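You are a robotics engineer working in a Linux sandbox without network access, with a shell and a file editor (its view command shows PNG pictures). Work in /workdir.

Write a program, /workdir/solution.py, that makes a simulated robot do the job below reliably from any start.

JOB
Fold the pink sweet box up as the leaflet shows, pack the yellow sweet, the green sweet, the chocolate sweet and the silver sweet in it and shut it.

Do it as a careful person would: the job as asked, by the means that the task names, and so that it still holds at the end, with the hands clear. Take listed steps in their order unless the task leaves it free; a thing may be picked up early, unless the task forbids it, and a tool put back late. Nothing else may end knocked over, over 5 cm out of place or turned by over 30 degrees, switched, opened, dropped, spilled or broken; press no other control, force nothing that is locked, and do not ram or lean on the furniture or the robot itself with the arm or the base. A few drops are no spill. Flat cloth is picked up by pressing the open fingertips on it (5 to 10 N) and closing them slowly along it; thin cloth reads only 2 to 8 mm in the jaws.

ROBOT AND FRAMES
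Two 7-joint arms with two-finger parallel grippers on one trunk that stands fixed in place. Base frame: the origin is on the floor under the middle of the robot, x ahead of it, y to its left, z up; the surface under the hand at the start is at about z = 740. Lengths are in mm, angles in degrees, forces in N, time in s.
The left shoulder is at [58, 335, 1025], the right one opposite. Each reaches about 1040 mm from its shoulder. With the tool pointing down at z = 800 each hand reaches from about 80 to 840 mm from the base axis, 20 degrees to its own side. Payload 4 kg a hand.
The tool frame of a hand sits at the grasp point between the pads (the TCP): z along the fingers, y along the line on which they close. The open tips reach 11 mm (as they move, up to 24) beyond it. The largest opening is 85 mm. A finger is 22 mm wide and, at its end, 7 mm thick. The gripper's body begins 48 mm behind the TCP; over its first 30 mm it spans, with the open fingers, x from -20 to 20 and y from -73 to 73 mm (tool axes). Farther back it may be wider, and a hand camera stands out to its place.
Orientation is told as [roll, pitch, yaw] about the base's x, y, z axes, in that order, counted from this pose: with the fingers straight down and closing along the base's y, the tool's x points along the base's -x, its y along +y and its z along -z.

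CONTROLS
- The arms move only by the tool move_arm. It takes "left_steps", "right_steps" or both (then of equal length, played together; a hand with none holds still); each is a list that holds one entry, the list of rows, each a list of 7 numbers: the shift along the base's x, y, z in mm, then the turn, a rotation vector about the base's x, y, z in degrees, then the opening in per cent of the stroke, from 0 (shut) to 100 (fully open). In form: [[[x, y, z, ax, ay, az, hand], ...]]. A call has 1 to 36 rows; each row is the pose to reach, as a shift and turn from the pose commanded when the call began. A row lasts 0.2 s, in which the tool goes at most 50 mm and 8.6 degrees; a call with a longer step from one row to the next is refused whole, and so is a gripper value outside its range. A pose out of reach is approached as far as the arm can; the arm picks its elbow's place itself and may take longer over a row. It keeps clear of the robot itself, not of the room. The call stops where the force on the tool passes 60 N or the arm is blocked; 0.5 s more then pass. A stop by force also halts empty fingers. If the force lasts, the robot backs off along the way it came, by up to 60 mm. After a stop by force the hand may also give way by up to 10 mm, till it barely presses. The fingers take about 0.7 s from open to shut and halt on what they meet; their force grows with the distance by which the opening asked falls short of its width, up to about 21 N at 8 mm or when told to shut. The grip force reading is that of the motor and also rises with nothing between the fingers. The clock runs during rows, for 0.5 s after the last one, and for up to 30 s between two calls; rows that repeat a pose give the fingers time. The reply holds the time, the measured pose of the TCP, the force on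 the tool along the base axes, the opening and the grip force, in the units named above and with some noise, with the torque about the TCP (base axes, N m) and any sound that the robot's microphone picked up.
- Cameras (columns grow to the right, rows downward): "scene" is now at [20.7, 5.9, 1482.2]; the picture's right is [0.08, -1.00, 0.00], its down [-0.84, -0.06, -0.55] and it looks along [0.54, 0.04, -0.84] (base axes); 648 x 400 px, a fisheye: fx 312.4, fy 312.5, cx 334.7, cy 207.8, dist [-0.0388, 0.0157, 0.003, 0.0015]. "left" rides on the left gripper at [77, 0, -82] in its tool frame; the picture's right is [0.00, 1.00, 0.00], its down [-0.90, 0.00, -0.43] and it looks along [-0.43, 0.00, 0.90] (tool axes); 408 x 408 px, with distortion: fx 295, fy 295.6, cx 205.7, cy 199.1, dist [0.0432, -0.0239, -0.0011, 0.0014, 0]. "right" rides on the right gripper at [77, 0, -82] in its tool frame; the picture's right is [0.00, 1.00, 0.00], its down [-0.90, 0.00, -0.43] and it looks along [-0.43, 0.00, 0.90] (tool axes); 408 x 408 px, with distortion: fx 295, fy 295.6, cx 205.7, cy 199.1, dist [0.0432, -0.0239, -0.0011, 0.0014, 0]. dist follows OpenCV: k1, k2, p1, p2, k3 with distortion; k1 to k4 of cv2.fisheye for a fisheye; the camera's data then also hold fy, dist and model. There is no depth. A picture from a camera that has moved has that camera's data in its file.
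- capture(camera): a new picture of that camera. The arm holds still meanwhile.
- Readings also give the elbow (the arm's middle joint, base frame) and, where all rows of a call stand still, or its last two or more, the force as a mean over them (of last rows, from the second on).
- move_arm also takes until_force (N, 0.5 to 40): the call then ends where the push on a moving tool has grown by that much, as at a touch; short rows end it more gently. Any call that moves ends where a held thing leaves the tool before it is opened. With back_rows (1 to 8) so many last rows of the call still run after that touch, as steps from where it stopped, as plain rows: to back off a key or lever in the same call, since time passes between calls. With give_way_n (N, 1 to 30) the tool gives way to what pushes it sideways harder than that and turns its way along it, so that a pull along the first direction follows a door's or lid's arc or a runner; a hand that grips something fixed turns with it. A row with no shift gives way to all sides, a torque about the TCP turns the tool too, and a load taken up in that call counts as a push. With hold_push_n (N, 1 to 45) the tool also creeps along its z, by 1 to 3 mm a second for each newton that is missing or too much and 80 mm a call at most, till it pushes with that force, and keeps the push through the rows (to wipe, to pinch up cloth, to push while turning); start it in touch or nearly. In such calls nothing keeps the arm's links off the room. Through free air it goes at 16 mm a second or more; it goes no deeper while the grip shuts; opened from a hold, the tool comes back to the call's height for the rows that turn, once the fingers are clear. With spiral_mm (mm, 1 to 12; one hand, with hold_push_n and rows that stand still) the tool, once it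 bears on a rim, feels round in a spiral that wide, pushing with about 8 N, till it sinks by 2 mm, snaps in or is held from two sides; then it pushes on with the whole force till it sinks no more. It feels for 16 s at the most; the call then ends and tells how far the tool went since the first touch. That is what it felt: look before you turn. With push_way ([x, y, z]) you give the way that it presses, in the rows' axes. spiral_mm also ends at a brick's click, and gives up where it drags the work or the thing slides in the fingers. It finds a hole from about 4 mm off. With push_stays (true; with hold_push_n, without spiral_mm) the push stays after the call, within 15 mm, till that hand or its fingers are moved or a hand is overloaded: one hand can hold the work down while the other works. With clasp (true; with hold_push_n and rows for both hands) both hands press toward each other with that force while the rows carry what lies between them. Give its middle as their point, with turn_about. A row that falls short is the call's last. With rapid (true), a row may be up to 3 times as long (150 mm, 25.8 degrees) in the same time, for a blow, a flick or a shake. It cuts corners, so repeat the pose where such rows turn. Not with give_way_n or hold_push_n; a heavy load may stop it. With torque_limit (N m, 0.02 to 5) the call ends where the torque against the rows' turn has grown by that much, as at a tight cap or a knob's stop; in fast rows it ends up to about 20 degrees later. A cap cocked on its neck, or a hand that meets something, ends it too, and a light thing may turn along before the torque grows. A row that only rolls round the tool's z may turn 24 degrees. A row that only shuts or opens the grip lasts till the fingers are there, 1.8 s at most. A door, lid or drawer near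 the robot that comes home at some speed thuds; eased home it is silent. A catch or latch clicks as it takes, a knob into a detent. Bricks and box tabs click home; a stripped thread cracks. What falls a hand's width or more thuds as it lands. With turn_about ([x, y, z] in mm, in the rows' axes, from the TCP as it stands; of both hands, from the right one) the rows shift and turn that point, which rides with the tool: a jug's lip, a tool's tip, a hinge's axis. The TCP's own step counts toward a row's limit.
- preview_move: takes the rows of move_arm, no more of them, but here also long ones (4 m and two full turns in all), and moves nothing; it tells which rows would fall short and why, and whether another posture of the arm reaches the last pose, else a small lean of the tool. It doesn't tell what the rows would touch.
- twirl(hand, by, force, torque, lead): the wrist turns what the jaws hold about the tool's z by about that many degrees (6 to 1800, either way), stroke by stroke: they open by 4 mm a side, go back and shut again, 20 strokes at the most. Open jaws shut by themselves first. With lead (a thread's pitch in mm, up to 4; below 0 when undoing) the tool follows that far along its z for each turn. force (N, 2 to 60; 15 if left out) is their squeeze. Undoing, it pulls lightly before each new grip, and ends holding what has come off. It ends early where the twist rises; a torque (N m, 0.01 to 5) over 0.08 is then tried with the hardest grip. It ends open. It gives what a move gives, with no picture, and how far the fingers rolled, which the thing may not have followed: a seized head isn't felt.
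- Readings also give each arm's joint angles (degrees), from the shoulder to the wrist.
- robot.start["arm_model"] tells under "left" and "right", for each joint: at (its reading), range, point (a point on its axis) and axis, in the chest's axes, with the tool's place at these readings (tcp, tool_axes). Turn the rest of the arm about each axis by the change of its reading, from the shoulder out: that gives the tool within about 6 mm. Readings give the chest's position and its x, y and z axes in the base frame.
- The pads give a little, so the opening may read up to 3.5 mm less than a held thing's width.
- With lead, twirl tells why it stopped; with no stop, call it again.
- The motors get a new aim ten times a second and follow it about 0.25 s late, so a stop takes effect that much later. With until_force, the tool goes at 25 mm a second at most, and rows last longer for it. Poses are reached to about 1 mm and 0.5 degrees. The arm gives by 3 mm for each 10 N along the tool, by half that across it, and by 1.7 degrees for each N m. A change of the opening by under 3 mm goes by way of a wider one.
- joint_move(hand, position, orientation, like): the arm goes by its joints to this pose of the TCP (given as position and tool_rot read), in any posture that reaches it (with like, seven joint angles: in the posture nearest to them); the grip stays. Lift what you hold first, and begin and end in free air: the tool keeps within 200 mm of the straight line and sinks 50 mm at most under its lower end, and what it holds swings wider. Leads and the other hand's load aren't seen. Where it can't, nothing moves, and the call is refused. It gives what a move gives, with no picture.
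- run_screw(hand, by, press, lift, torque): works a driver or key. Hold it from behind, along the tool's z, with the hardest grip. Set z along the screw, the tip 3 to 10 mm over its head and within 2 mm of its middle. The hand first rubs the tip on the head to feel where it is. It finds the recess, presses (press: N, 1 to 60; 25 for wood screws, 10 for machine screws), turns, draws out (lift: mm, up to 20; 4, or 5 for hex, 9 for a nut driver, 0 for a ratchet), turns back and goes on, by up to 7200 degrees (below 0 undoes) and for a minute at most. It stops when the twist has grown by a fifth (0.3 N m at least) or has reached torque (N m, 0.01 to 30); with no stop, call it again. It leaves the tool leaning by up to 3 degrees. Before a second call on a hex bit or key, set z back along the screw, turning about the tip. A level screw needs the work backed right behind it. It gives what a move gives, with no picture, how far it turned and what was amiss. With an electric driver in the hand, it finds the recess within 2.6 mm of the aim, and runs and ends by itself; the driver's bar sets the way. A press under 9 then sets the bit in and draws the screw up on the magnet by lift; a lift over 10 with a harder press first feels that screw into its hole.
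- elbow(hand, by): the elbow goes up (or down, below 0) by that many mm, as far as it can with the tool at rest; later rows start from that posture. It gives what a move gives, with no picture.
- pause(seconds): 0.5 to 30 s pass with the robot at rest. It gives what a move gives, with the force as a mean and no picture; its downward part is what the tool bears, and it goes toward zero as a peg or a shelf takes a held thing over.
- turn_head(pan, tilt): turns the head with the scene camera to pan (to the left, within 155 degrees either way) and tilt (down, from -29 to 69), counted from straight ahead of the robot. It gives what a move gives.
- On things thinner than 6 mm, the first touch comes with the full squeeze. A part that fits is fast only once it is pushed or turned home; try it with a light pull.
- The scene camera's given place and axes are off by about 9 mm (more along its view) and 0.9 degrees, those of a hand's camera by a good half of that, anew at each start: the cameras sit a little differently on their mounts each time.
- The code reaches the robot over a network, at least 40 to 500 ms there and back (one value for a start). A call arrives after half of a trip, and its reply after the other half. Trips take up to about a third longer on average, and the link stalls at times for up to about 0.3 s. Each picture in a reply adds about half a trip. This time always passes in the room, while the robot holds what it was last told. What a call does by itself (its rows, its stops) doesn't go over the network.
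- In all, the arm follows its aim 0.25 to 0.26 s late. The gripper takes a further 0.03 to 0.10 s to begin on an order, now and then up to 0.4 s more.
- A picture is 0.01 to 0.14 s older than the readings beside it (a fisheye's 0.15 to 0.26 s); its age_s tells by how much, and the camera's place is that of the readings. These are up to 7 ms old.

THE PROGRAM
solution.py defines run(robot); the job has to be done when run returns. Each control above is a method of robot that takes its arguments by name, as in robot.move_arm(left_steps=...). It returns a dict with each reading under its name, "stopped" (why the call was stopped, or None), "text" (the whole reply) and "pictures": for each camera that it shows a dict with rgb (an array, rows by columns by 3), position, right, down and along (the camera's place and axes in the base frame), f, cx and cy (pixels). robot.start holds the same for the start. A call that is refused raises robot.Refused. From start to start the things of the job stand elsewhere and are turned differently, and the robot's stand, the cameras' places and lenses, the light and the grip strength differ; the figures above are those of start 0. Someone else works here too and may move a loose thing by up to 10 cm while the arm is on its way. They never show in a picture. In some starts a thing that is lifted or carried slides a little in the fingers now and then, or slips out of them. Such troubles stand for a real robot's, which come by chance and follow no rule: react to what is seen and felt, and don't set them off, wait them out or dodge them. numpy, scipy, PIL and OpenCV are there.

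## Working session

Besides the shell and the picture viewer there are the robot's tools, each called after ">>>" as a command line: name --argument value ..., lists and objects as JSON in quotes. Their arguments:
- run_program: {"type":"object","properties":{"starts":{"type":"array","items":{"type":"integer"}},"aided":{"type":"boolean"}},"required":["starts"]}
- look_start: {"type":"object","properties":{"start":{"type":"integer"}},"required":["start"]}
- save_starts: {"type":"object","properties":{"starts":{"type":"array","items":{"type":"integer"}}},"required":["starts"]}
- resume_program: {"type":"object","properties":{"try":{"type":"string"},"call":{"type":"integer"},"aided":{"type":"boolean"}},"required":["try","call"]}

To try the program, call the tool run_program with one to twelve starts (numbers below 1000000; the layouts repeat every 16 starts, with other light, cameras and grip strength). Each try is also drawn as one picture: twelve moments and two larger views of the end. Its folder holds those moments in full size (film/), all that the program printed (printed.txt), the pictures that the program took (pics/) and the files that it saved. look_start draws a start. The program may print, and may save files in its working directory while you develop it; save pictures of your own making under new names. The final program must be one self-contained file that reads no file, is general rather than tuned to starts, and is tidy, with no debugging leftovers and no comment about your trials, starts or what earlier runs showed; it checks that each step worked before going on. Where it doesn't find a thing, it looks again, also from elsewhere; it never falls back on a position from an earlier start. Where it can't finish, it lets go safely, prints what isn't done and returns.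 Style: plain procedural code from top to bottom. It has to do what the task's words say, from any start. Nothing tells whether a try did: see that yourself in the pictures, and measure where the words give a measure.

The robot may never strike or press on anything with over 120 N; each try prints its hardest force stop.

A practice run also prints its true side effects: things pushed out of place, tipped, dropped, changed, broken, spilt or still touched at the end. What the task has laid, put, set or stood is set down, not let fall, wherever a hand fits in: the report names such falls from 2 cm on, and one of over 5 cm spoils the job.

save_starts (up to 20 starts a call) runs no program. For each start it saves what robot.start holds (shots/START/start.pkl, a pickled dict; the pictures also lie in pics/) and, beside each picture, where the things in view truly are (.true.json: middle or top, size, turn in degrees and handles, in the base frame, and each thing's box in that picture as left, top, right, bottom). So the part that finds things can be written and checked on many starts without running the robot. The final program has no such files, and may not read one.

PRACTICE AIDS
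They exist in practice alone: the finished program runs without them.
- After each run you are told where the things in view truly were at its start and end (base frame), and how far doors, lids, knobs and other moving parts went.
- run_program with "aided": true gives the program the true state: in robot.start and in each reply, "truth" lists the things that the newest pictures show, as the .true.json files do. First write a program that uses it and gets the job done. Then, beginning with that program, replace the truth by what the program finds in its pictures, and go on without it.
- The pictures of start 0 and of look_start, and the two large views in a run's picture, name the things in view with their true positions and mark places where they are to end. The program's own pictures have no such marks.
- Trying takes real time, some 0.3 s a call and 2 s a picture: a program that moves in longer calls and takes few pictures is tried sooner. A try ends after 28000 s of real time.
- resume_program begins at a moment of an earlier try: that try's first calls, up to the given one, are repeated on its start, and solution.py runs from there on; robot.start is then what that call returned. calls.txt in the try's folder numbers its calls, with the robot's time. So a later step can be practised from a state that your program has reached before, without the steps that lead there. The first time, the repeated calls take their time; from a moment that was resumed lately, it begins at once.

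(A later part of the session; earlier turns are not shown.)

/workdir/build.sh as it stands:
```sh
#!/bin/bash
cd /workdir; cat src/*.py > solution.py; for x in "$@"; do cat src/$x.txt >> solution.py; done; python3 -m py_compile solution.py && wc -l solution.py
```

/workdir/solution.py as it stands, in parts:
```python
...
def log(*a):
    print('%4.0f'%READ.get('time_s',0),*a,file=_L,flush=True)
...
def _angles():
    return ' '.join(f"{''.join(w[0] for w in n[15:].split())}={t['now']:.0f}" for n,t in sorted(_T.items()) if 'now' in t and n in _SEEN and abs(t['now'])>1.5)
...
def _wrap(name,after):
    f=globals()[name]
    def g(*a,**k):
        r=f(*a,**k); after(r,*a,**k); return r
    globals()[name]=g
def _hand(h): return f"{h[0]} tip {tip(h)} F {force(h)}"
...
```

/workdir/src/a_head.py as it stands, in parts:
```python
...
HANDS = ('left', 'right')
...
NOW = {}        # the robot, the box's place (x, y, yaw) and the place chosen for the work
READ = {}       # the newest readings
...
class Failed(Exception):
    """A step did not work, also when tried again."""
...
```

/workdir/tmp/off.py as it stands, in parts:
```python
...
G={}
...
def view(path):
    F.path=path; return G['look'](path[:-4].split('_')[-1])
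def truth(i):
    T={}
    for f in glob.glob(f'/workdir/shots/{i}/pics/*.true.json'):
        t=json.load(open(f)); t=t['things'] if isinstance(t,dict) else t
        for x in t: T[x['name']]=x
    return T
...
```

```bash
cd /workdir; cat dev/e1.py; echo -------; tail -60 dev/seq3.py; echo ------; cat tmp/off.py tmp/m.py; ls runs | tail -8
```

```text
def run(robot):
    part1(robot); part2(); h='right'
    def sh(t,*hs): snap('scene'); S['quiet']=0; show(t+' b,l=%.0f %.0f'%lidstate(),*(hs or [h])); S['quiet']=1
    part3(lambda t:0); unclamp('left'); snap('scene'); truebox()
    go(left=[pose(0,73,120,90,0,42),pose(0,73,68,90,0,42)]); clamp('left',15); truebox()
    b,l=lidstate()
    go(right=[pose(-87,-200,260,-90),pose(0,-320,160,-90,0,-55),toplid(b,l,115,-65,25),toplid(b,l,115,-65,0)],step=25)
    path=[(x,l) for x in np.arange(b,90,5)]+[(90,x) for x in np.arange(l,63,4)]+[(90,63)]
    go(right=[toplid(b,l,np.interp(b+l,[40,90],[115,105]),np.interp(b+l,[30,153],[-65,-20]),0,np.interp(b+l,[30,90],[0,-25])) for b,l in path],hold=1); sh('over')
    unclamp('left',13); go(left=[shift('left',dv=50),shift('left',dv=50,dz=80),lip(flapface(62,52,18,25)),lip(flapface(62,53,18,8))],step=20,hold=1); sync('left')
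    go(left=lip(flapface(62,54,18)),step=4,hold=1); sh('left on','left',h)
    go(right=[toplid(90,63,105,-20,25,-25),pose(0,-115,130,-90,0,-10),pose(0,-115,30,-90,0,-10),pose(0,-100,30,-90)],step=25,hold=1); sync(h)
    go(right=pose(0,-90,30,-90,0,0),step=5,hold=1); sh('backstop','left',h)
    go(left=[pushing('left',lip(flapface(np.interp(f,[54,102],[62,69]),f,18)),np.r_[0,-dirv(66+f)*(f-50)/9]) for f in range(58,99,4)],right=[pushing(h,S[h],[0,k/2.5,0]) for k in range(1,12)],hold=1); sh('folded','left',h)
    for i in range(4):
        gap=tip('left')[1]-11.8*cs(25)[0]-(tip(h)[1]+11.8); print('gap',gap)
        if abs(gap-139.8)<.7: break
        go(left=shift('left',dv=(139.8-gap)*.9),hold=2)
    sh('set','left',h)
    go(left=shift('left',dz=72-tip('left')[2]-4,dv=.8),step=3,hold=1); sh('entry','left',h)
    go(left=shift('left',dz=-25,dv=4),step=3,until_force=4); sh('landed','left',h)
    go(left=shift('left',dv=5,dz=-.5),step=1.5,hold=1); sh('easing','left',h)
    go(left=[shift('left',dv=8,dz=1),shift('left',dv=18,dz=8)],step=2,hold=1); sh('off','left',h)
    go(left=[pose(25,100,110,90,0,20),toplid(90,75,128,15,15,0,90)],step=20); sh('above')
    go(left=toplid(90,78,128,15,0,0,90),step=15); go(left=toplid(90,98,128,15,0,0,90),until_force=8,step=4); sh('pressed','left',h)
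    go(right=[shift(h,dv=-20),shift(h,dv=-60,dz=120)],step=20); sh('right away','left')
    go(left=shift('left',dz=15),step=3); go(left=shift('left',dz=100,dv=60)); sh('free')
    for i in range(2): robot.pause(seconds=20); sh('wait')
    snap('left','right')
-------
    robot.turn_head(pan=-15,tilt=52)
    jm('left',pose(0,200,250,90),like=[-30,30,-20,90,10,70,-90])
    jm('right',pose(0,-150,250,-90),like=[30,30,-20,90,10,70,-130])
    snap('scene')
    go(right=pose(-160,-30,80,0),left=pose(0,40,80,90,0,30))
    go(left=pose(0,40,18,90,0,30))
    clamp("left"); truebox()
    crease('right',(-91.5,-30),(-1,0),51,0,162,24)
    go(right=[pose(-100,-60,100,0),pose(160,-60,100,0)]); truebox()
    crease('right',(91.5,-30),(1,0),51,0,162,24)
    go(right=[pose(100,-120,120,0),pose(0,-150,120,-90)])
    unclamp('left')
    go(left=pose(0,150,100,90),right=pose(0,-20,90,-90,0,-30)); go(right=pose(0,-20,18,-90,0,-30)); snap('scene','left')
    clamp("right"); truebox()
    ear('left',-1,1,90,150); ear('left',1,1,90,150); truebox()
    front()
    unclamp('right')
    go(right=pose(0,-150,100,-90),left=pose(0,0,100,90,0,20)); go(left=pose(0,0,18,90,0,20))
    clamp("left"); truebox()
    ear('right',-1,-1,-90,150); ear('right',1,-1,-90,150)
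    unclamp('left'); go(right=pose(-160,-230,100,-90)); snap('scene','right'); S['quiet']=0; show('front done'); S['quiet']=1
    S['skip']=['front','side','top','inner']

def part2():
    go(left=[pose(0,-150,110,90,0,25),pose(0,-150,16,90,0,25)],right=pose(-160,-225,100,0)); clamp('left'); truebox(); show('hold','left')
    crease('right',(-87.5,-225),(-1,0),42.5,0,168,12)
    go(right=[pose(-100,-270,90,0),pose(160,-270,90,0)]); truebox()
    crease('right',(87.5,-225),(1,0),42.5,0,168,12)
    go(right=[pose(100,-330,90,0),pose(0,-340,50,-90)]); truebox()
    crease('right',(0,-271.4),(0,-1),42.2,-90,98,3)
    S['quiet']=0
    unclamp('left'); go(left=pose(0,20,120,90,0,30),right=pose(0,-340,150,-90)); snap('scene','right'); show('end')
def dirv(a): c,s=cs(a); return np.array([-c,s])
def chain(b,l,r): return np.array([-76.5,1])+51.1*dirv(b)+r*dirv(b+l)
def onlid(b,l,r,lean,gap=0,u=0):
    n=dirv(b+l-90); c,s=cs(lean); p=chain(b,l,r)+n*(1+gap+11.8*abs(n@[c,s]))
    return pose(u,*p,-90,0,-lean)
def lidstate():
    t=S['T']['pink sweet box lid']; c=S['B'].T@(np.array(t['centre'])-S['o']); l=t['now']
    b=min(np.arange(0,100,.5),key=lambda b:np.linalg.norm(chain(b,l,72)-c[1:]))
    return b,l
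def wingpose(a,g,out=0,r=136):
    p=np.array([-76.5,1])+(r-out*.5)*dirv(a)*0+r*dirv(a)+10*dirv(a+90)+out*dirv(a+60)
    q=pose(-87,*p,-90,0,a-30); q[2]=g; return q
def part3(sh):
    truebox(); go(left=[pose(45,-15,120,90,0,25),pose(45,-15,16,90,0,25)]); clamp('left',25); truebox()
    go(right=[wingpose(0,35,90),wingpose(0,35,0)],step=25); go(right=wingpose(0,0),hold=1)
    for a0,a1 in ((0,30),(30,60),(60,75)):
        go(right=[wingpose(a,0,r=137) for a in np.arange(a0+3,a1+1,3)],hold=1); sh('swing %d'%a1)
    go(right=[wingpose(a,0) for a in np.arange(70,34,-5)],hold=1); sh('back')
    go(right=wingpose(35,35),hold=1); go(right=wingpose(35,35,90),step=25); sh('rest')

def flappt(b,l,f,d): return chain(b,l,143.8)+d*dirv(b+l+f)
def touch(p,n,lean,gap=0,u=0,cam=90):
    c,s=cs(lean); x=np.array([c,-s]); k=np.clip(n@x*6,-1,1)
    return pose(u,*(p+n*(1+gap)+11.8*k*x),cam,0,lean)
def onflap(b,l,f,d,gap=0,u=25): return touch(flappt(b,l,f,d),dirv(b+l+f-90),20,gap,u)
def toplid(b,l,r,lean,gap=0,u=0,cam=-90): return touch(chain(b,l,r),dirv(b+l-90),lean,gap,u,cam)
def lip(p,lean=25,u=25): c,s=cs(lean); return pose(u,*(p+11.8*np.array([c,-s])),90,0,lean)
def flapface(l,f,d,gap=0): return flappt(90,l,f,d)+dirv(l+f)*(1+gap)
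------
import json,glob,pickle,time,sys,cv2,numpy as np
np.set_printoptions(suppress=True,precision=1,linewidth=200)
G={}
exec(open('/workdir/src/a_head.py').read()+open('/workdir/src/b_vision.py').read(),G)
class Fake:
    def capture(s,camera):
        c=json.load(open(s.path[:-4]+'.json')); c={k:(np.array(v,float) if isinstance(v,list) else v) for k,v in c.items()}
        c['rgb']=cv2.imread(s.path)[:,:,::-1].copy(); return {'pictures':{camera:c}}
F=G['NOW']['robot']=Fake()
def view(path):
    F.path=path; return G['look'](path[:-4].split('_')[-1])
def truth(i):
    T={}
    for f in glob.glob(f'/workdir/shots/{i}/pics/*.true.json'):
        t=json.load(open(f)); t=t['things'] if isinstance(t,dict) else t
        for x in t: T[x['name']]=x
    return T
def draw(v,place,folds=None,scale=1):
    im=cv2.resize(v['rgb'][:,:,::-1],None,fx=scale,fy=scale,interpolation=cv2.INTER_CUBIC).copy()
    for k,p in G['box_faces'](folds or G['FOLDS'])[1::2]:
        q=(G['project'](v,G['to_world'](p,place))+.5)*scale-.5
        cv2.polylines(im,[np.clip(q*8,-1e5,1e5).astype(np.int32)],True,(255,0,0),1,cv2.LINE_AA,3)
    return im
import sys,glob,cv2,numpy as np
# m.py RUN pattern [from] [to] [cols]: montage of pictures
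run=glob.glob(f'/workdir/runs/{sys.argv[1]}_*')[0]; pat=sys.argv[2]
f=sorted(glob.glob(f'{run}/pics/*.png')); f=[x for x in f if any(p in x.split('/')[-1] for p in pat.split(','))]
a=int(sys.argv[3]) if len(sys.argv)>3 else 0; b=int(sys.argv[4]) if len(sys.argv)>4 else 999; cols=int(sys.argv[5]) if len(sys.argv)>5 else 3
f=f[a:b]; ims=[]
for x in f:
    i=cv2.imread(x)
    if 'scene' in x: i=cv2.resize(i[40:312,200:472],(408,408),interpolation=cv2.INTER_CUBIC)
    i=i.copy(); cv2.putText(i,x.split('/')[-1][:-4],(4,16),0,.55,(0,255,255),2); ims.append(i)
while len(ims)%cols: ims.append(ims[0]*0)
cv2.imwrite('/workdir/tmp/a.png',np.vstack([np.hstack(ims[i:i+cols]) for i in range(0,len(ims),cols)])); print(len(f))
050_start13
051_start14
051_start7
052_start14
053_start14
053_start7
054_start12
054_start7
```

```bash
cd /workdir; cat runs/054_start7/log.txt; cat runs/054_start12/log.txt
```

```text
  40 survey [ 404.6 -164.     8.8] err [-0.4  0.  -0.2] home [ 360. -185.    0.] {'left': [4.8, 2.7, -2.2, -0.1, -0.3, 0.1], 'right': [-4.3, -8.0, 6.2, -0.4, 0.5, -0.1], 'scene': [0.5, -7.2, 7.9, -0.3, 0.7, 0.1]}
  47  locate 20 ('left', 'right') moved 1.4 err [0.2 0.6 0. ] mis [0.01, 0.01, 0.0]
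  62  locate 28 ('left', 'right') moved 2.4 err [0.5 1.3 0.3] mis [0.01, 0.01, 0.01]
  62 == slide_blank call 28 j7 {'left': 165.8, 'right': 165.1} 
  66  locate 31 ('left',) moved 1.6 err [-0.1  0.5  0. ] mis [0.01, 0.01]
  73   press True l tip [-0.4 40.3  7.9] F [-0.6  1.2 35.8]
  73  locate 37 ('left', 'right') moved 1.0 err [0.5 0.8 0.2] mis [0.01, 0.0, 0.01]
  81   edge (91.5, -30) off -1.5 r tip [152.8 -30.2   0.1] F [11.5  0.2  0.5]
  96   creased {} lbe=-39 lfe=-39 ls=86
 109  locate 52 ('right',) moved 2.4 err [ 0.6  0.4 -0.3] mis [0.02, 0.03]
 115   press True r tip [ -0.  -31.1   7.6] F [-0.5 -2.3 34.9]
 115  locate 58 ('left', 'right') moved 2.0 err [-1.1  0.6 -0.2] mis [0.03, 0.01, 0.0]
 124   edge (-91.5, 40) off -2.5 l tip [-151.8   40.7    0. ] F [-10.5   0.8   1.8]
 140   creased {} ls=86 rbe=-39 rfe=-39 rs=86
 143 == fold_sides call 66 j7 {'left': 145.7, 'right': 87.4} ls=86 rbe=-39 rfe=-39 rs=86
 143  locate 68 ('left',) moved 4.4 err [-0.2  1.3  0.2] mis [0.03, 0.01]
 155   ear lbe=-39 ls=86 rbe=-39 rfe=77 rs=83
 165   ear lbe=-39 lfe=79 ls=83 rbe=-39 rfe=77 rs=83
 175   edge (0, 127.6) off -1.3 l tip [  1.1 193.    0. ] F [ 0.6 12.3  0.8]
 190   creased {} iw=10 lbe=-39 lfe=79 ls=83 rbe=-39 rfe=77 rs=82 wt=85
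 197   edge (0, 76.5) off -1.6 l tip [  0.6 138.7   0.7] F [-0.2  9.1 -0.2]
 231 FAILED the front wall did not lock
 231 END fw=50 iw=36 lbe=-39 lfe=85 ls=87 rbe=-38 rfe=85 rs=87 wt=77 [ 0.8 -1.7  0.2]
  50 survey [ 470.5 -121.4    2.6] err [-0.5  0.6 -0.4] home [ 455. -140.    0.] {'left': [1.9, 1.1, 13.1, -0.4, 0.3, -0.1], 'right': [2.8, -4.8, 8.9, 0.0, 0.3, -0.1], 'scene': [-2.7, -0.5, 2.6, 0.1, 0.1, -0.4]}
  56  locate 20 ('left', 'right') moved 1.3 err [ 0.3  0.7 -0.3] mis [0.02, 0.01, 0.0]
  71  locate 28 ('left', 'right') moved 2.6 err [0.5 0.6 0.4] mis [0.01, 0.01, 0.0]
  71 == slide_blank call 28 j7 {'left': 156.9, 'right': 153.4} 
  77  locate 31 ('left',) moved 0.7 err [0.5 0.4 0.2] mis [0.01, 0.01]
  84   press True l tip [ 1.3 40.9  7.9] F [ 0.7  1.5 35.9]
  84  locate 37 ('left', 'right') moved 0.8 err [-0.   0.4  0.3] mis [0.02, 0.0, 0.01]
  94   edge (91.5, -30) off -0.8 r tip [153.5 -29.7   0.2] F [11.9 -1.5  2.8]
 110   creased {} lbe=-39 lfe=-39 ls=86
 124  locate 52 ('right',) moved 5.8 err [0.3 0.6 0.1] mis [0.02, 0.04]
 132   press True r tip [ -0.5 -30.8   7.8] F [ 0.5 -0.7 35.9]
 132  locate 58 ('left', 'right') moved 1.5 err [-1.1  0.8  0.2] mis [0.03, 0.01, 0.0]
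 141   edge (-91.5, 40) off -2.1 l tip [-152.2   40.7   -0.1] F [-12.9   1.1   3.3]
 157   creased {} lfe=-39 ls=86 rbe=-40 rfe=-40 rs=87
 161 == fold_sides call 66 j7 {'left': 142.6, 'right': 95.4} lfe=-39 ls=86 rbe=-40 rfe=-39 rs=87
 161  locate 68 ('left',) moved 3.0 err [-0.1  0.7 -0.2] mis [0.02, 0.01]
 173   ear lbe=-39 ls=86 rbe=-39 rfe=79 rs=83
 184   ear lbe=-39 lfe=79 ls=83 rbe=-39 rfe=79 rs=83
 193   edge (0, 127.6) off -0.9 l tip [  0.5 193.4   0.4] F [ 0.7 11.4 -0.4]
 209   creased {} fw=3 iw=9 lbe=-39 lfe=79 ls=83 rbe=-39 rfe=79 rs=83 wt=86
 216   edge (0, 76.5) off -2.0 l tip [ -0.4 138.3   0.2] F [-1.4  9.9  0.4]
 248    ! call 98 move_arm ['heard: click, click']
 255 == fold_front call 102 j7 {'left': 157.1, 'right': 65.0} fw=90 iw=95 lbe=-39 lfe=90 ls=90 rbe=-39 rfe=90 rs=90 wt=84
 259  locate 105 ('left',) moved 5.6 err [-0.   2.  -0.2] mis [0.02, 0.01]
 267   press True l tip [-0.5 -0.2  6.2] F [-0.9  1.6 36.6]
 267  locate 111 ('left', 'right') moved 0.9 err [-0.1  1.5 -0.3] mis [0.02, 0.01, 0.01]
 281   ear fw=90 iw=95 lbe=-39 ls=90 rbe=83 rs=90 wt=84
 292   ear fw=90 iw=95 lbe=82 ls=90 rbe=83 rs=90 wt=84
 299 == fold_back_ears call 121 j7 {'left': 135.7, 'right': 112.9} fw=90 iw=95 lbe=82 ls=90 rbe=83 rs=90 wt=84
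 303  locate 124 ('left',) moved 1.7 err [ 0.1  0.5 -0.1] mis [0.02, 0.03]
 311   press True l tip [   0.5 -150.3    6.9] F [-0.6  0.2 34.3]
 311  locate 130 ('left', 'right') moved 0.6 err [ 0.4  1.1 -0.1] mis [0.02, 0.0, 0.01]
 322   edge (87.5, -225) off -1.2 r tip [ 138.1 -226.3    0. ] F [11.7 -1.6  1.4]
 339   creased {'lean': 0} lbe=82 llw=94 ls=90 rbe=82 rs=90 wt=85
 347   edge (-87.5, -225) off 1.8 r tip [-141.1 -225.9    1.4] F [-12.2  -4.    0.7]
 363   creased {'lean': -13} lbe=82 llw=94 ls=90 rbe=82 rlw=93 rs=90 wt=85
 374   edge (0, -271.4) off -1.2 r tip [  -1.  -324.2    0. ] F [ -2.1 -12.8   1.7]
 387   creased {} lbe=82 llw=94 ls=90 lf=54 rbe=82 rlw=93 rs=90 wt=85
 393 == crease_lid call 155 j7 {'left': 140.4, 'right': 75.9} lbe=82 llw=94 ls=90 lf=53 rbe=82 rlw=93 rs=90 wt=85
 395  locate 158 ('left',) moved 4.4 err [-0.9  2.7  0.2] mis [0.02, 0.0]
 402   press True l tip [ 45.  -14.3   7.1] F [ 0.5  0.4 25.1]
 402  locate 164 ('left', 'right') moved 0.7 err [-1.   2.1  0.2] mis [0.02, 0.0, 0.02]
 427 == raise_back_wall call 173 j7 {'left': 125.2, 'right': 141.3} bw=26 fw=90 iw=94 lbe=82 ls=89 lf=53 rbe=83 rlw=89 rs=89 wt=85
 427 END bw=26 fw=90 iw=94 lbe=82 ls=89 lf=53 rbe=83 rlw=89 rs=89 wt=85 [0.  4.1 0.2]
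```

```bash
cd /workdir; cat >> src/debug.txt <<'EOF'
_V=[]
def _after_move(r,*a,**k):
    if _V: log('     .',NOW['robot'].n,' | '.join(_hand(h)+' w%.1f'%READ[h+'_gripper_width'] for h in HANDS if h in k),_angles(),'STOP' if r else '')
_wrap('move',_after_move)
def _verbose(name):
    f=globals()[name]
    def g(*a,**k):
        _V.append(1)
        try: return f(*a,**k)
        finally: _V.pop()
    globals()[name]=g
def _stop_after(name):
    def f(*a,**k): raise Failed('stop after '+name)
    _wrap(name,f)
EOF
cat > src/x1.txt <<'EOF'
_verbose('roll_front_wall'); _stop_after('fold_front')
EOF
./build.sh debug x1
```

```text
834 solution.py
```

>>> run_program --starts '[7,3,9]' --aided true

```text
start 7: the program ran to its end; ended at 232 s after 102 calls; force stops 0; side effects: sweet box is still touched; picture: runs/055_start7/film.png
truly, at the start (base frame, mm): pink sweet box middle [405.0, -164.0, 741.0], turned -171.0 degrees; yellow sweet middle [500.0, 163.0, 753.0], turned 57.0 degrees; pink sweet box inside top [405.0, -166.0, 743.0], turned -171.0 degrees; green sweet middle [540.0, 225.0, 753.0], turned 57.0 degrees; chocolate sweet middle [438.0, 204.0, 753.0], turned 57.0 degrees; silver sweet middle [478.0, 266.0, 752.0], turned 57.0 degrees; pink sweet box front wall middle [390.0, -63.0, 741.0], turned to -0.0 degrees (shut 90.0, open 0.0); pink sweet box left front ear middle [505.0, -45.0, 741.0], turned to -0.0 degrees (shut 90.0, open 0.0); pink sweet box left side middle [521.0, -147.0, 741.0], turned to 0.0 degrees (shut 90.0, open 0.0); sweets tray middle [489.0, 214.0, 746.0], turned 57.0 degrees; pink sweet box wall top middle [385.0, -35.0, 741.0], turned to -0.0 degrees (shut 90.0, open 0.0); pink sweet box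 inner wall middle [381.0, -7.0, 741.0], turned to -0.0 degrees (shut 90.0, open 0.0); sweet box leaflet middle [676.0, -214.0, 873.0], turned -85.0 degrees; pink sweet box back wall middle [421.0, -265.0, 741.0], turned to -0.0 degrees (shut 90.0, open 0.0); pink sweet box left back ear middle [536.0, -247.0, 741.0], turned to 0.0 degrees (shut 90.0, open 0.0); pink sweet box right front ear middle [274.0, -81.0, 741.0], turned to -0.0 degrees (shut 90.0, open 0.0)
truly, at the end (base frame, mm): pink sweet box middle [359.0, -192.0, 741.0], turned 180.0 degrees; yellow sweet middle [500.0, 163.0, 753.0], turned 57.0 degrees; pink sweet box inside top [359.0, -194.0, 743.0], turned 180.0 degrees; green sweet middle [540.0, 225.0, 753.0], turned 57.0 degrees; chocolate sweet middle [438.0, 204.0, 753.0], turned 57.0 degrees; silver sweet middle [478.0, 266.0, 752.0], turned 57.0 degrees; pink sweet box back wall middle [359.0, -294.0, 741.0], turned to 0.3 degrees (shut 90.0, open 0.0); pink sweet box inner wall middle [360.0, -111.0, 793.0], turned to 35.5 degrees (shut 90.0, open 0.0); pink sweet box wall top middle [360.0, -85.0, 784.0], turned to 77.6 degrees (shut 90.0, open 0.0); pink sweet box left side middle [452.0, -193.0, 767.0], turned to 87.0 degrees (shut 90.0, open 0.0); pink sweet box right side middle [267.0, -192.0, 767.0], turned to 87.0 degrees (shut 90.0, open 0.0); pink sweet box front wall middle [360.0, -99.0, 761.0], turned to 50.3 degrees (shut 90.0, open 0.0); pink sweet box left front ear middle [424.0, -117.0, 768.0], turned to 84.8 degrees (shut 90.0, open 0.0); pink sweet box right front ear middle [296.0, -116.0, 768.0], turned to 84.8 degrees (shut 90.0, open 0.0); pink sweet box left back ear middle [469.0, -288.0, 766.0], turned to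 -38.7 degrees (shut 90.0, open 0.0); pink sweet box right back ear middle [248.0, -287.0, 766.0], turned to -38.4 degrees (shut 90.0, open 0.0)
truly, parts that move: pink sweet box front wall turns from 90 (shut) to 0 (open) degrees: -0 at the start, -0.1 to 88.9 on the way, 50.3 at the end; pink sweet box left front ear turns from 90 (shut) to 0 (open) degrees: -0 at the start, -78.8 to 149.2 on the way, 84.8 at the end; pink sweet box left side turns from 90 (shut) to 0 (open) degrees: 0 at the start, 0 to 161.5 on the way, 87 at the end; pink sweet box wall top turns from 90 (shut) to 0 (open) degrees: -0 at the start, -0 to 154.7 on the way, 77.6 at the end; pink sweet box inner wall turns from 90 (shut) to 0 (open) degrees: -0 at the start, -0 to 68.8 on the way, 35.5 at the end; pink sweet box back wall turns from 90 (shut) to 0 (open) degrees: -0 at the start, -0 to 2.7 on the way, 0.3 at the end; pink sweet box left back ear turns from 90 (shut) to 0 (open) degrees: 0 at the start, -78.8 to 0.1 on the way, -38.7 at the end; pink sweet box right front ear turns from 90 (shut) to 0 (open) degrees: -0 at the start, -78.9 to 146.7 on the way, 84.8 at the end
FAILED the front wall did not lock

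start 3: the program ran to its end; ended at 230 s after 103 calls; force stops 0; side effects: none; picture: runs/055_start3/film.png
truly, at the start (base frame, mm): pink sweet box middle [504.0, -205.0, 741.0], turned 177.0 degrees; yellow sweet middle [373.0, 139.0, 753.0], turned -19.0 degrees; pink sweet box inside top [504.0, -207.0, 743.0], turned 177.0 degrees; green sweet middle [443.0, 115.0, 753.0], turned -19.0 degrees; chocolate sweet middle [397.0, 209.0, 753.0], turned -19.0 degrees; silver sweet middle [467.0, 185.0, 752.0], turned -19.0 degrees; sweets tray middle [420.0, 162.0, 746.0], turned -19.0 degrees; pink sweet box back wall middle [499.0, -307.0, 741.0], turned to -0.0 degrees (shut 90.0, open 0.0); pink sweet box right side middle [387.0, -199.0, 741.0], turned to 0.0 degrees (shut 90.0, open 0.0); pink sweet box front wall middle [510.0, -103.0, 741.0], turned to -0.0 degrees (shut 90.0, open 0.0); pink sweet box left side middle [621.0, -211.0, 741.0], turned to 0.0 degrees (shut 90.0, open 0.0); pink sweet box right back ear middle [382.0, -301.0, 741.0], turned to 0.0 degrees (shut 90.0, open 0.0); pink sweet box wall top middle [511.0, -74.0, 741.0], turned to -0.0 degrees (shut 90.0, open 0.0); pink sweet box left back ear middle [616.0, -313.0, 741.0], turned to 0.0 degrees (shut 90.0, open 0.0); pink sweet box right front ear middle [393.0, -97.0, 741.0], turned to -0.0 degrees (shut 90.0, open 0.0); pink sweet box inner wall middle [512.0, -46.0, 741.0], turned to -0.0 degrees (shut 90.0, open 0.0)
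truly, at the end (base frame, mm): pink sweet box middle [423.0, -169.0, 741.0], turned -180.0 degrees; yellow sweet middle [373.0, 139.0, 753.0], turned -19.0 degrees; pink sweet box inside top [423.0, -171.0, 743.0], turned -180.0 degrees; green sweet middle [443.0, 115.0, 753.0], turned -19.0 degrees; chocolate sweet middle [397.0, 209.0, 753.0], turned -19.0 degrees; silver sweet middle [467.0, 185.0, 752.0], turned -19.0 degrees; pink sweet box wall top middle [423.0, -96.0, 793.0], turned to 83.0 degrees (shut 90.0, open 0.0); pink sweet box inner wall middle [423.0, -100.0, 768.0], turned to 96.1 degrees (shut 90.0, open 0.0); pink sweet box front wall middle [423.0, -93.0, 767.0], turned to 89.5 degrees (shut 90.0, open 0.0); pink sweet box left front ear middle [485.0, -96.0, 767.0], turned to 89.6 degrees (shut 90.0, open 0.0); pink sweet box right front ear middle [361.0, -96.0, 767.0], turned to 89.6 degrees (shut 90.0, open 0.0); pink sweet box back wall middle [423.0, -272.0, 742.0], turned to 0.1 degrees (shut 90.0, open 0.0); pink sweet box left side middle [515.0, -169.0, 767.0], turned to 89.9 degrees (shut 90.0, open 0.0); pink sweet box right side middle [332.0, -170.0, 767.0], turned to 90.0 degrees (shut 90.0, open 0.0); pink sweet box left back ear middle [533.0, -265.0, 767.0], turned to -38.9 degrees (shut 90.0, open 0.0); pink sweet box right back ear middle [314.0, -265.0, 767.0], turned to -38.3 degrees (shut 90.0, open 0.0)
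truly, parts that move: pink sweet box back wall turns from 90 (shut) to 0 (open) degrees: -0 at the start, -0 to 1.5 on the way, 0.1 at the end; pink sweet box right side turns from 90 (shut) to 0 (open) degrees: 0 at the start, 0 to 161.4 on the way, 90 at the end; pink sweet box front wall turns from 90 (shut) to 0 (open) degrees: -0 at the start, -0.1 to 90 on the way, 89.5 at the end; pink sweet box left side turns from 90 (shut) to 0 (open) degrees: 0 at the start, 0 to 161.7 on the way, 89.9 at the end; pink sweet box right back ear turns from 90 (shut) to 0 (open) degrees: 0 at the start, -78.8 to 0.1 on the way, -38.3 at the end; pink sweet box wall top turns from 90 (shut) to 0 (open) degrees: -0 at the start, -0 to 154.5 on the way, 83 at the end; pink sweet box left back ear turns from 90 (shut) to 0 (open) degrees: 0 at the start, -78.8 to 0 on the way, -38.9 at the end; pink sweet box right front ear turns from 90 (shut) to 0 (open) degrees: -0 at the start, -78.8 to 144.6 on the way, 89.6 at the end
FAILED stop after fold_front

start 9: the program ran to its end; ended at 243 s after 98 calls; force stops 0; side effects: none; picture: runs/055_start9/film.png
truly, at the start (base frame, mm): pink sweet box middle [350.0, -192.0, 741.0], turned -174.0 degrees; yellow sweet middle [457.0, 71.0, 753.0], turned 27.0 degrees; pink sweet box inside top [350.0, -194.0, 743.0], turned -174.0 degrees; green sweet middle [523.0, 105.0, 753.0], turned 27.0 degrees; chocolate sweet middle [423.0, 137.0, 753.0], turned 27.0 degrees; silver sweet middle [489.0, 171.0, 752.0], turned 27.0 degrees; pink sweet box left back ear middle [477.0, -282.0, 741.0], turned to 0.0 degrees (shut 90.0, open 0.0); pink sweet box left side middle [466.0, -180.0, 741.0], turned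 to 0.0 degrees (shut 90.0, open 0.0); sweet box leaflet middle [740.0, -198.0, 873.0], turned -83.0 degrees; pink sweet box left lid wing middle [477.0, -383.0, 741.0], turned to 0.0 degrees (shut 90.0, open 0.0); sweets tray middle [473.0, 121.0, 746.0], turned 27.0 degrees; pink sweet box back wall middle [361.0, -294.0, 741.0], turned to -0.0 degrees (shut 90.0, open 0.0); pink sweet box lid middle [371.0, -391.0, 741.0], turned to 0.0 degrees (shut 90.0, open 0.0); pink sweet box left front ear middle [456.0, -78.0, 741.0], turned to -0.0 degrees (shut 90.0, open 0.0); pink sweet box lid flap middle [380.0, -483.0, 741.0], turned to 0.0 degrees (shut 90.0, open 0.0); pink sweet box front wall middle [339.0, -91.0, 741.0], turned to -0.0 degrees (shut 90.0, open 0.0)
truly, at the end (base frame, mm): pink sweet box middle [366.0, -211.0, 741.0], turned 180.0 degrees; yellow sweet middle [457.0, 71.0, 753.0], turned 27.0 degrees; pink sweet box inside top [366.0, -212.0, 743.0], turned 180.0 degrees; green sweet middle [523.0, 105.0, 753.0], turned 27.0 degrees; chocolate sweet middle [423.0, 137.0, 753.0], turned 27.0 degrees; silver sweet middle [489.0, 171.0, 752.0], turned 27.0 degrees; pink sweet box wall top middle [366.0, -137.0, 793.0], turned to 85.1 degrees (shut 90.0, open 0.0); pink sweet box inner wall middle [366.0, -141.0, 768.0], turned to 94.1 degrees (shut 90.0, open 0.0); pink sweet box front wall middle [366.0, -134.0, 767.0], turned to 89.5 degrees (shut 90.0, open 0.0); pink sweet box left front ear middle [428.0, -138.0, 767.0], turned to 89.6 degrees (shut 90.0, open 0.0); pink sweet box right front ear middle [304.0, -137.0, 767.0], turned to 89.6 degrees (shut 90.0, open 0.0); pink sweet box back wall middle [365.0, -313.0, 742.0], turned to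 0.2 degrees (shut 90.0, open 0.0); pink sweet box left side middle [457.0, -211.0, 767.0], turned to 89.8 degrees (shut 90.0, open 0.0); pink sweet box right side middle [274.0, -210.0, 767.0], turned to 89.7 degrees (shut 90.0, open 0.0); pink sweet box left back ear middle [474.0, -307.0, 767.0], turned to -38.9 degrees (shut 90.0, open 0.0); pink sweet box right back ear middle [255.0, -305.0, 767.0], turned to -38.3 degrees (shut 90.0, open 0.0)
truly, parts that move: pink sweet box left back ear turns from 90 (shut) to 0 (open) degrees: 0 at the start, -78.8 to 0 on the way, -38.9 at the end; pink sweet box left side turns from 90 (shut) to 0 (open) degrees: 0 at the start, 0 to 161.5 on the way, 89.8 at the end; pink sweet box left lid wing turns from 90 (shut) to 0 (open) degrees: 0 at the start, 0 to 0 on the way, 0 at the end; pink sweet box back wall turns from 90 (shut) to 0 (open) degrees: -0 at the start, -0 to 0.3 on the way, 0.2 at the end; pink sweet box lid turns from 90 (shut) to 0 (open) degrees: 0 at the start, -0.2 to 0 on the way, -0.2 at the end; pink sweet box left front ear turns from 90 (shut) to 0 (open) degrees: -0 at the start, -78.9 to 147.2 on the way, 89.6 at the end; pink sweet box lid flap turns from 90 (shut) to 0 (open) degrees: 0 at the start, 0 to 0 on the way, 0 at the end; pink sweet box front wall turns from 90 (shut) to 0 (open) degrees: -0 at the start, -0.1 to 90 on the way, 89.5 at the end
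FAILED stop after fold_front
```

```bash
cd /workdir; for s in 7 3 9; do echo START $s; grep -A40 'creased {} .*wt' runs/055_start$s/log.txt | sed -E 's/(l|r)(be|fe|s)=-?[0-9]+ ?//g'; done
```

```text
START 7
 188   creased {} iw=9 wt=85
 190      . 83 l tip [ -1.  147.4  11.2] F [-0.1  0.9  0. ] w0.0 iw=9 wt=85 
 194      . 84 l tip [  0.5 138.6   0.4] F [2.3 6.8 0.5] w0.0 iw=9 wt=89 
 195      . 85 l tip [  0.5 138.6   0.1] F [2.4 8.8 1.3] w0.0 iw=9 wt=90 
 195   edge (0, 76.5) off -1.7 l tip [  0.5 138.6   0.1] F [2.4 8.8 1.3]
 199      . 86 l tip [  0.5 115.4  42.8] F [-0.5  5.9  2.4] w0.0 fw=56 iw=9 wt=86 
 200      . 87 l tip [ -0.4 146.9  21.9] F [-0.3  1.2 -0.1] w0.0 fw=25 iw=9 wt=86 
 202      . 88 l tip [ -0.5 161.9 100.2] F [ 0.1 -0.1  0. ] w0.0 fw=25 iw=9 wt=86 
 207      . 89 l tip [-1.6 89.3 28.2] F [ 0.5 -0.4 -0.9] w85.1 fw=25 iw=9 wt=86 
 211      . 90 l tip [ 0.2 39.8 59.8] F [-1.6  4.2  1.1] w85.1 fw=88 iw=8 wt=71 
 216      . 91 l tip [ 0.4 64.4 17.2] F [-0.1  3.1  6. ] w25.3 fw=89 iw=58 wt=98 
 218      . 92 l tip [ 0.4 65.8 16. ] F [ 0.2 -2.5  2.3] w22.3 fw=89 iw=63 wt=97 
 219      . 93 l tip [ 0.3 66.1 16.1] F [ 1.3 -7.6 -5.2] w22.3 fw=89 iw=64 wt=96 
 221      . 94 l tip [-0.9 67.8 16.8] F [ 1.7 -8.9 -8.8] w22.3 fw=89 iw=64 wt=96 
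 222      . 95 l tip [-1.1 67.9 18.5] F [  1.7  -8.1 -10.3] w22.0 fw=89 iw=65 wt=95 
 224      . 96 l tip [-1.2 68.1 19.9] F [  0.5 -10.2 -10.1] w22.0 bw=2 fw=89 iw=66 wt=94 
 225      . 97 l tip [-1.1 68.2 22. ] F [  1.1 -10.9  -9.7] w22.0 bw=2 fw=89 iw=67 wt=94 
 227      . 98 l tip [-1.5 68.7 22.8] F [ -0.7 -10.1  -9.6] w22.0 bw=3 fw=89 iw=68 wt=93 
 228      . 99 l tip [-1.3 69.6 17. ] F [-3.3 -3.6  0.9] w21.2 fw=89 iw=69 wt=92 
 230      . 100 l tip [ 1.9 73.  16.9] F [ 0.3 -1.8  0.8] w34.8 fw=89 iw=59 wt=97 
 231      . 101 l tip [  0.1  74.7 100.1] F [0.1 0.3 1.5] w34.3 fw=50 iw=36 wt=78 
 231 FAILED the front wall did not lock
 231 END fw=50 iw=36 wt=78 [ 1.5 -1.9 -0.8]
START 3
 188   creased {} iw=10 wt=85
 190      . 83 l tip [  0.4 147.1   7.3] F [1.  0.3 0. ] w0.0 iw=10 wt=85 
 194      . 84 l tip [  0.2 138.6  -0.2] F [-0.6  7.4  4.6] w0.0 iw=10 wt=90 
 195      . 85 l tip [  0.3 138.6   0.9] F [-0.2  9.8  0. ] w0.0 iw=10 wt=90 
 195   edge (0, 76.5) off -1.7 l tip [  0.3 138.6   0.9] F [-0.2  9.8  0. ]
 198      . 86 l tip [  0.1 116.4  41.4] F [-2.7  9.5  9.2] w0.0 fw=54 iw=10 wt=86 
 199      . 87 l tip [  1.5 144.7  20. ] F [-0.5 -0.4  0.1] w0.0 fw=24 iw=10 wt=86 
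 201      . 88 l tip [ -0.6 159.4  99.6] F [-0.3 -0.2 -0.2] w0.0 fw=24 iw=10 wt=86 
 205      . 89 l tip [ 0.4 88.2 27.9] F [ 0.  -0.5 -0.1] w85.2 fw=24 iw=10 wt=86 
 209      . 90 l tip [ 0.2 39.  58.6] F [-1.4  3.9  2.7] w85.7 fw=88 iw=9 wt=70 
 214      . 91 l tip [ 1.2 64.4 13.3] F [0.6 2.5 5.5] w24.2 fw=89 iw=62 wt=97 
 216      . 92 l tip [ 1.  64.7 12.5] F [ 1.3 -3.7  0. ] w23.6 fw=89 iw=65 wt=95 
 218      . 93 l tip [-0.1 66.9 13. ] F [ 1.8 -6.3 -1.5] w21.8 fw=89 iw=74 wt=89 
 219      . 94 l tip [-0.1 68.1 14.7] F [ 1.6 -5.9 -2.7] w19.3 fw=89 iw=85 wt=82 
 220      . 95 l tip [-0.6 69.6 16.3] F [ 1.9 -5.4 -3.2] w16.3 fw=89 iw=94 wt=76 
 222      . 96 l tip [-0.9 73.2 17.6] F [ 1.2 -2.  -5.1] w9.3 fw=90 iw=109 wt=71 
 224      . 97 l tip [-0.9 73.7 14. ] F [-2.2  2.1 -0.3] w9.3 fw=90 iw=108 wt=72 
 224    ! call 98 move_arm ['heard: click, click']
 225      . 98 l tip [ 0.4 72.3 16. ] F [-0.6  0.6  0.3] w34.6 fw=90 iw=96 wt=83 
 226      . 99 l tip [ 0.4 75.2 99.7] F [-0.2 -0.3 -0.7] w34.6 fw=90 iw=96 wt=83 
 230 == fold_front call 102 j7 {'left': 158.4, 'right': 56.3} fw=90 iw=96 wt=83
 230 FAILED stop after fold_front
 230 END fw=90 iw=96 wt=83 [ 3.1 -0.4 -0.4]
START 9
 203   creased {} iw=9 wt=86
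 206      . 82 l tip [  0.7 142.2  11.6] F [-0.4  0.1  0.4] w0.1 iw=9 wt=86 
 209      . 83 l tip [ -0.7 138.6   0.8] F [-1.   8.7 -0.1] w0.1 iw=9 wt=90 
 209   edge (0, 76.5) off -1.7 l tip [ -0.7 138.6   0.8] F [-1.   8.7 -0.1]
 213      . 84 l tip [  0.  116.5  41.9] F [ 0.3  3.3 -1.1] w0.1 fw=54 iw=9 wt=88 
 214      . 85 l tip [  0.1 147.4  23.3] F [-0.9  0.2 -0.6] w0.1 fw=24 iw=9 wt=86 
 216      . 86 l tip [ -1.6 158.2  99.9] F [ 0.4 -0.4  0.1] w0.1 fw=24 iw=9 wt=86 
 221      . 87 l tip [ 0.2 87.9 30.8] F [-0.4  0.2 -0.2] w85.3 fw=24 iw=9 wt=86 
 225      . 88 l tip [ 0.5 39.5 59.5] F [-1.7  4.  -1.9] w85.3 fw=88 iw=8 wt=71 
 225    ! call 89 move_arm ['stopped in row 22 (left hand): the held thing left the tool; the commanded pose is now the measured one']
 231      . 89 l tip [-1.  64.6 14. ] F [-0.   3.2  0.3] w24.2 fw=89 iw=61 wt=98 
 232      . 90 l tip [-1.  66.3 13.9] F [-2.3 -1.1 -0.3] w20.7 fw=89 iw=75 wt=88 
 234      . 91 l tip [-0.8 72.  15.7] F [-2.5  1.4 -2.9] w8.8 fw=90 iw=109 wt=72 
 235      . 92 l tip [-0.7 72.2 15.7] F [-3.3  0.7  2.1] w8.8 fw=90 iw=108 wt=72 
 235    ! call 93 move_arm ['heard: click, click']
 237      . 93 l tip [ 0.2 72.2 15.9] F [-0.5 -0.1 -0.2] w33.7 fw=90 iw=94 wt=85 
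 239      . 94 l tip [ 0.4 70.2 99.1] F [-0.5  0.8  0.1] w33.7 fw=90 iw=94 wt=85 
 243 == fold_front call 97 j7 {'left': 153.2, 'right': 42.1} fw=90 iw=94 wt=85
 243 FAILED stop after fold_front
 243 END fw=90 iw=94 wt=85 [-0.1  1.9 -0.4]
```

```bash
cd /workdir
python3 - <<'EOF'
import cv2,numpy as np,glob,json
exec(open('tmp/off.py').read())
ims=[]
for i in (0,3,5,9,12,14):
    v=view(f'shots/{i}/pics/000_scene.png'); T=truth(i); c=np.array(T['sweets tray']['centre'])
    g=G['grid'](np.arange(130,-130,-1)+c[0],np.arange(130,-130,-1)+c[1],762)
    ims.append(G['sample'](v['rgb'][:,:,::-1],G['project'](v,g)).astype(np.uint8))
for i in range(16):
    try: v=view(f'shots/{i}/pics/000_left.png')
    except Exception: continue
    T=truth(i); c=np.array(T['sweets tray']['centre']); p=G['project'](v,c)
    if 60<p[0]<350 and 40<p[1]<280 and len(ims)<12:
        g=G['grid'](np.arange(130,-130,-1)+c[0],np.arange(130,-130,-1)+c[1],762)
        ims.append(G['sample'](v['rgb'][:,:,::-1],G['project'](v,g)).astype(np.uint8))
while len(ims)%6: ims.append(ims[0]*0)
cv2.imwrite('tmp/a.png',np.vstack([np.hstack(ims[i:i+6]) for i in range(0,len(ims),6)]))
for i in range(16):
    T=truth(i); t=T['sweets tray']; print(i,t['centre'],t['yaw'],[(n[:3],T[n]['yaw']) for n in T if n.endswith('sweet')])
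print(truth(0)['silver sweet'],truth(0)['green sweet'])
EOF
```

```text
Traceback (most recent call last):
  File "<stdin>", line 11, in <module>
KeyError: 'sweets tray'
```

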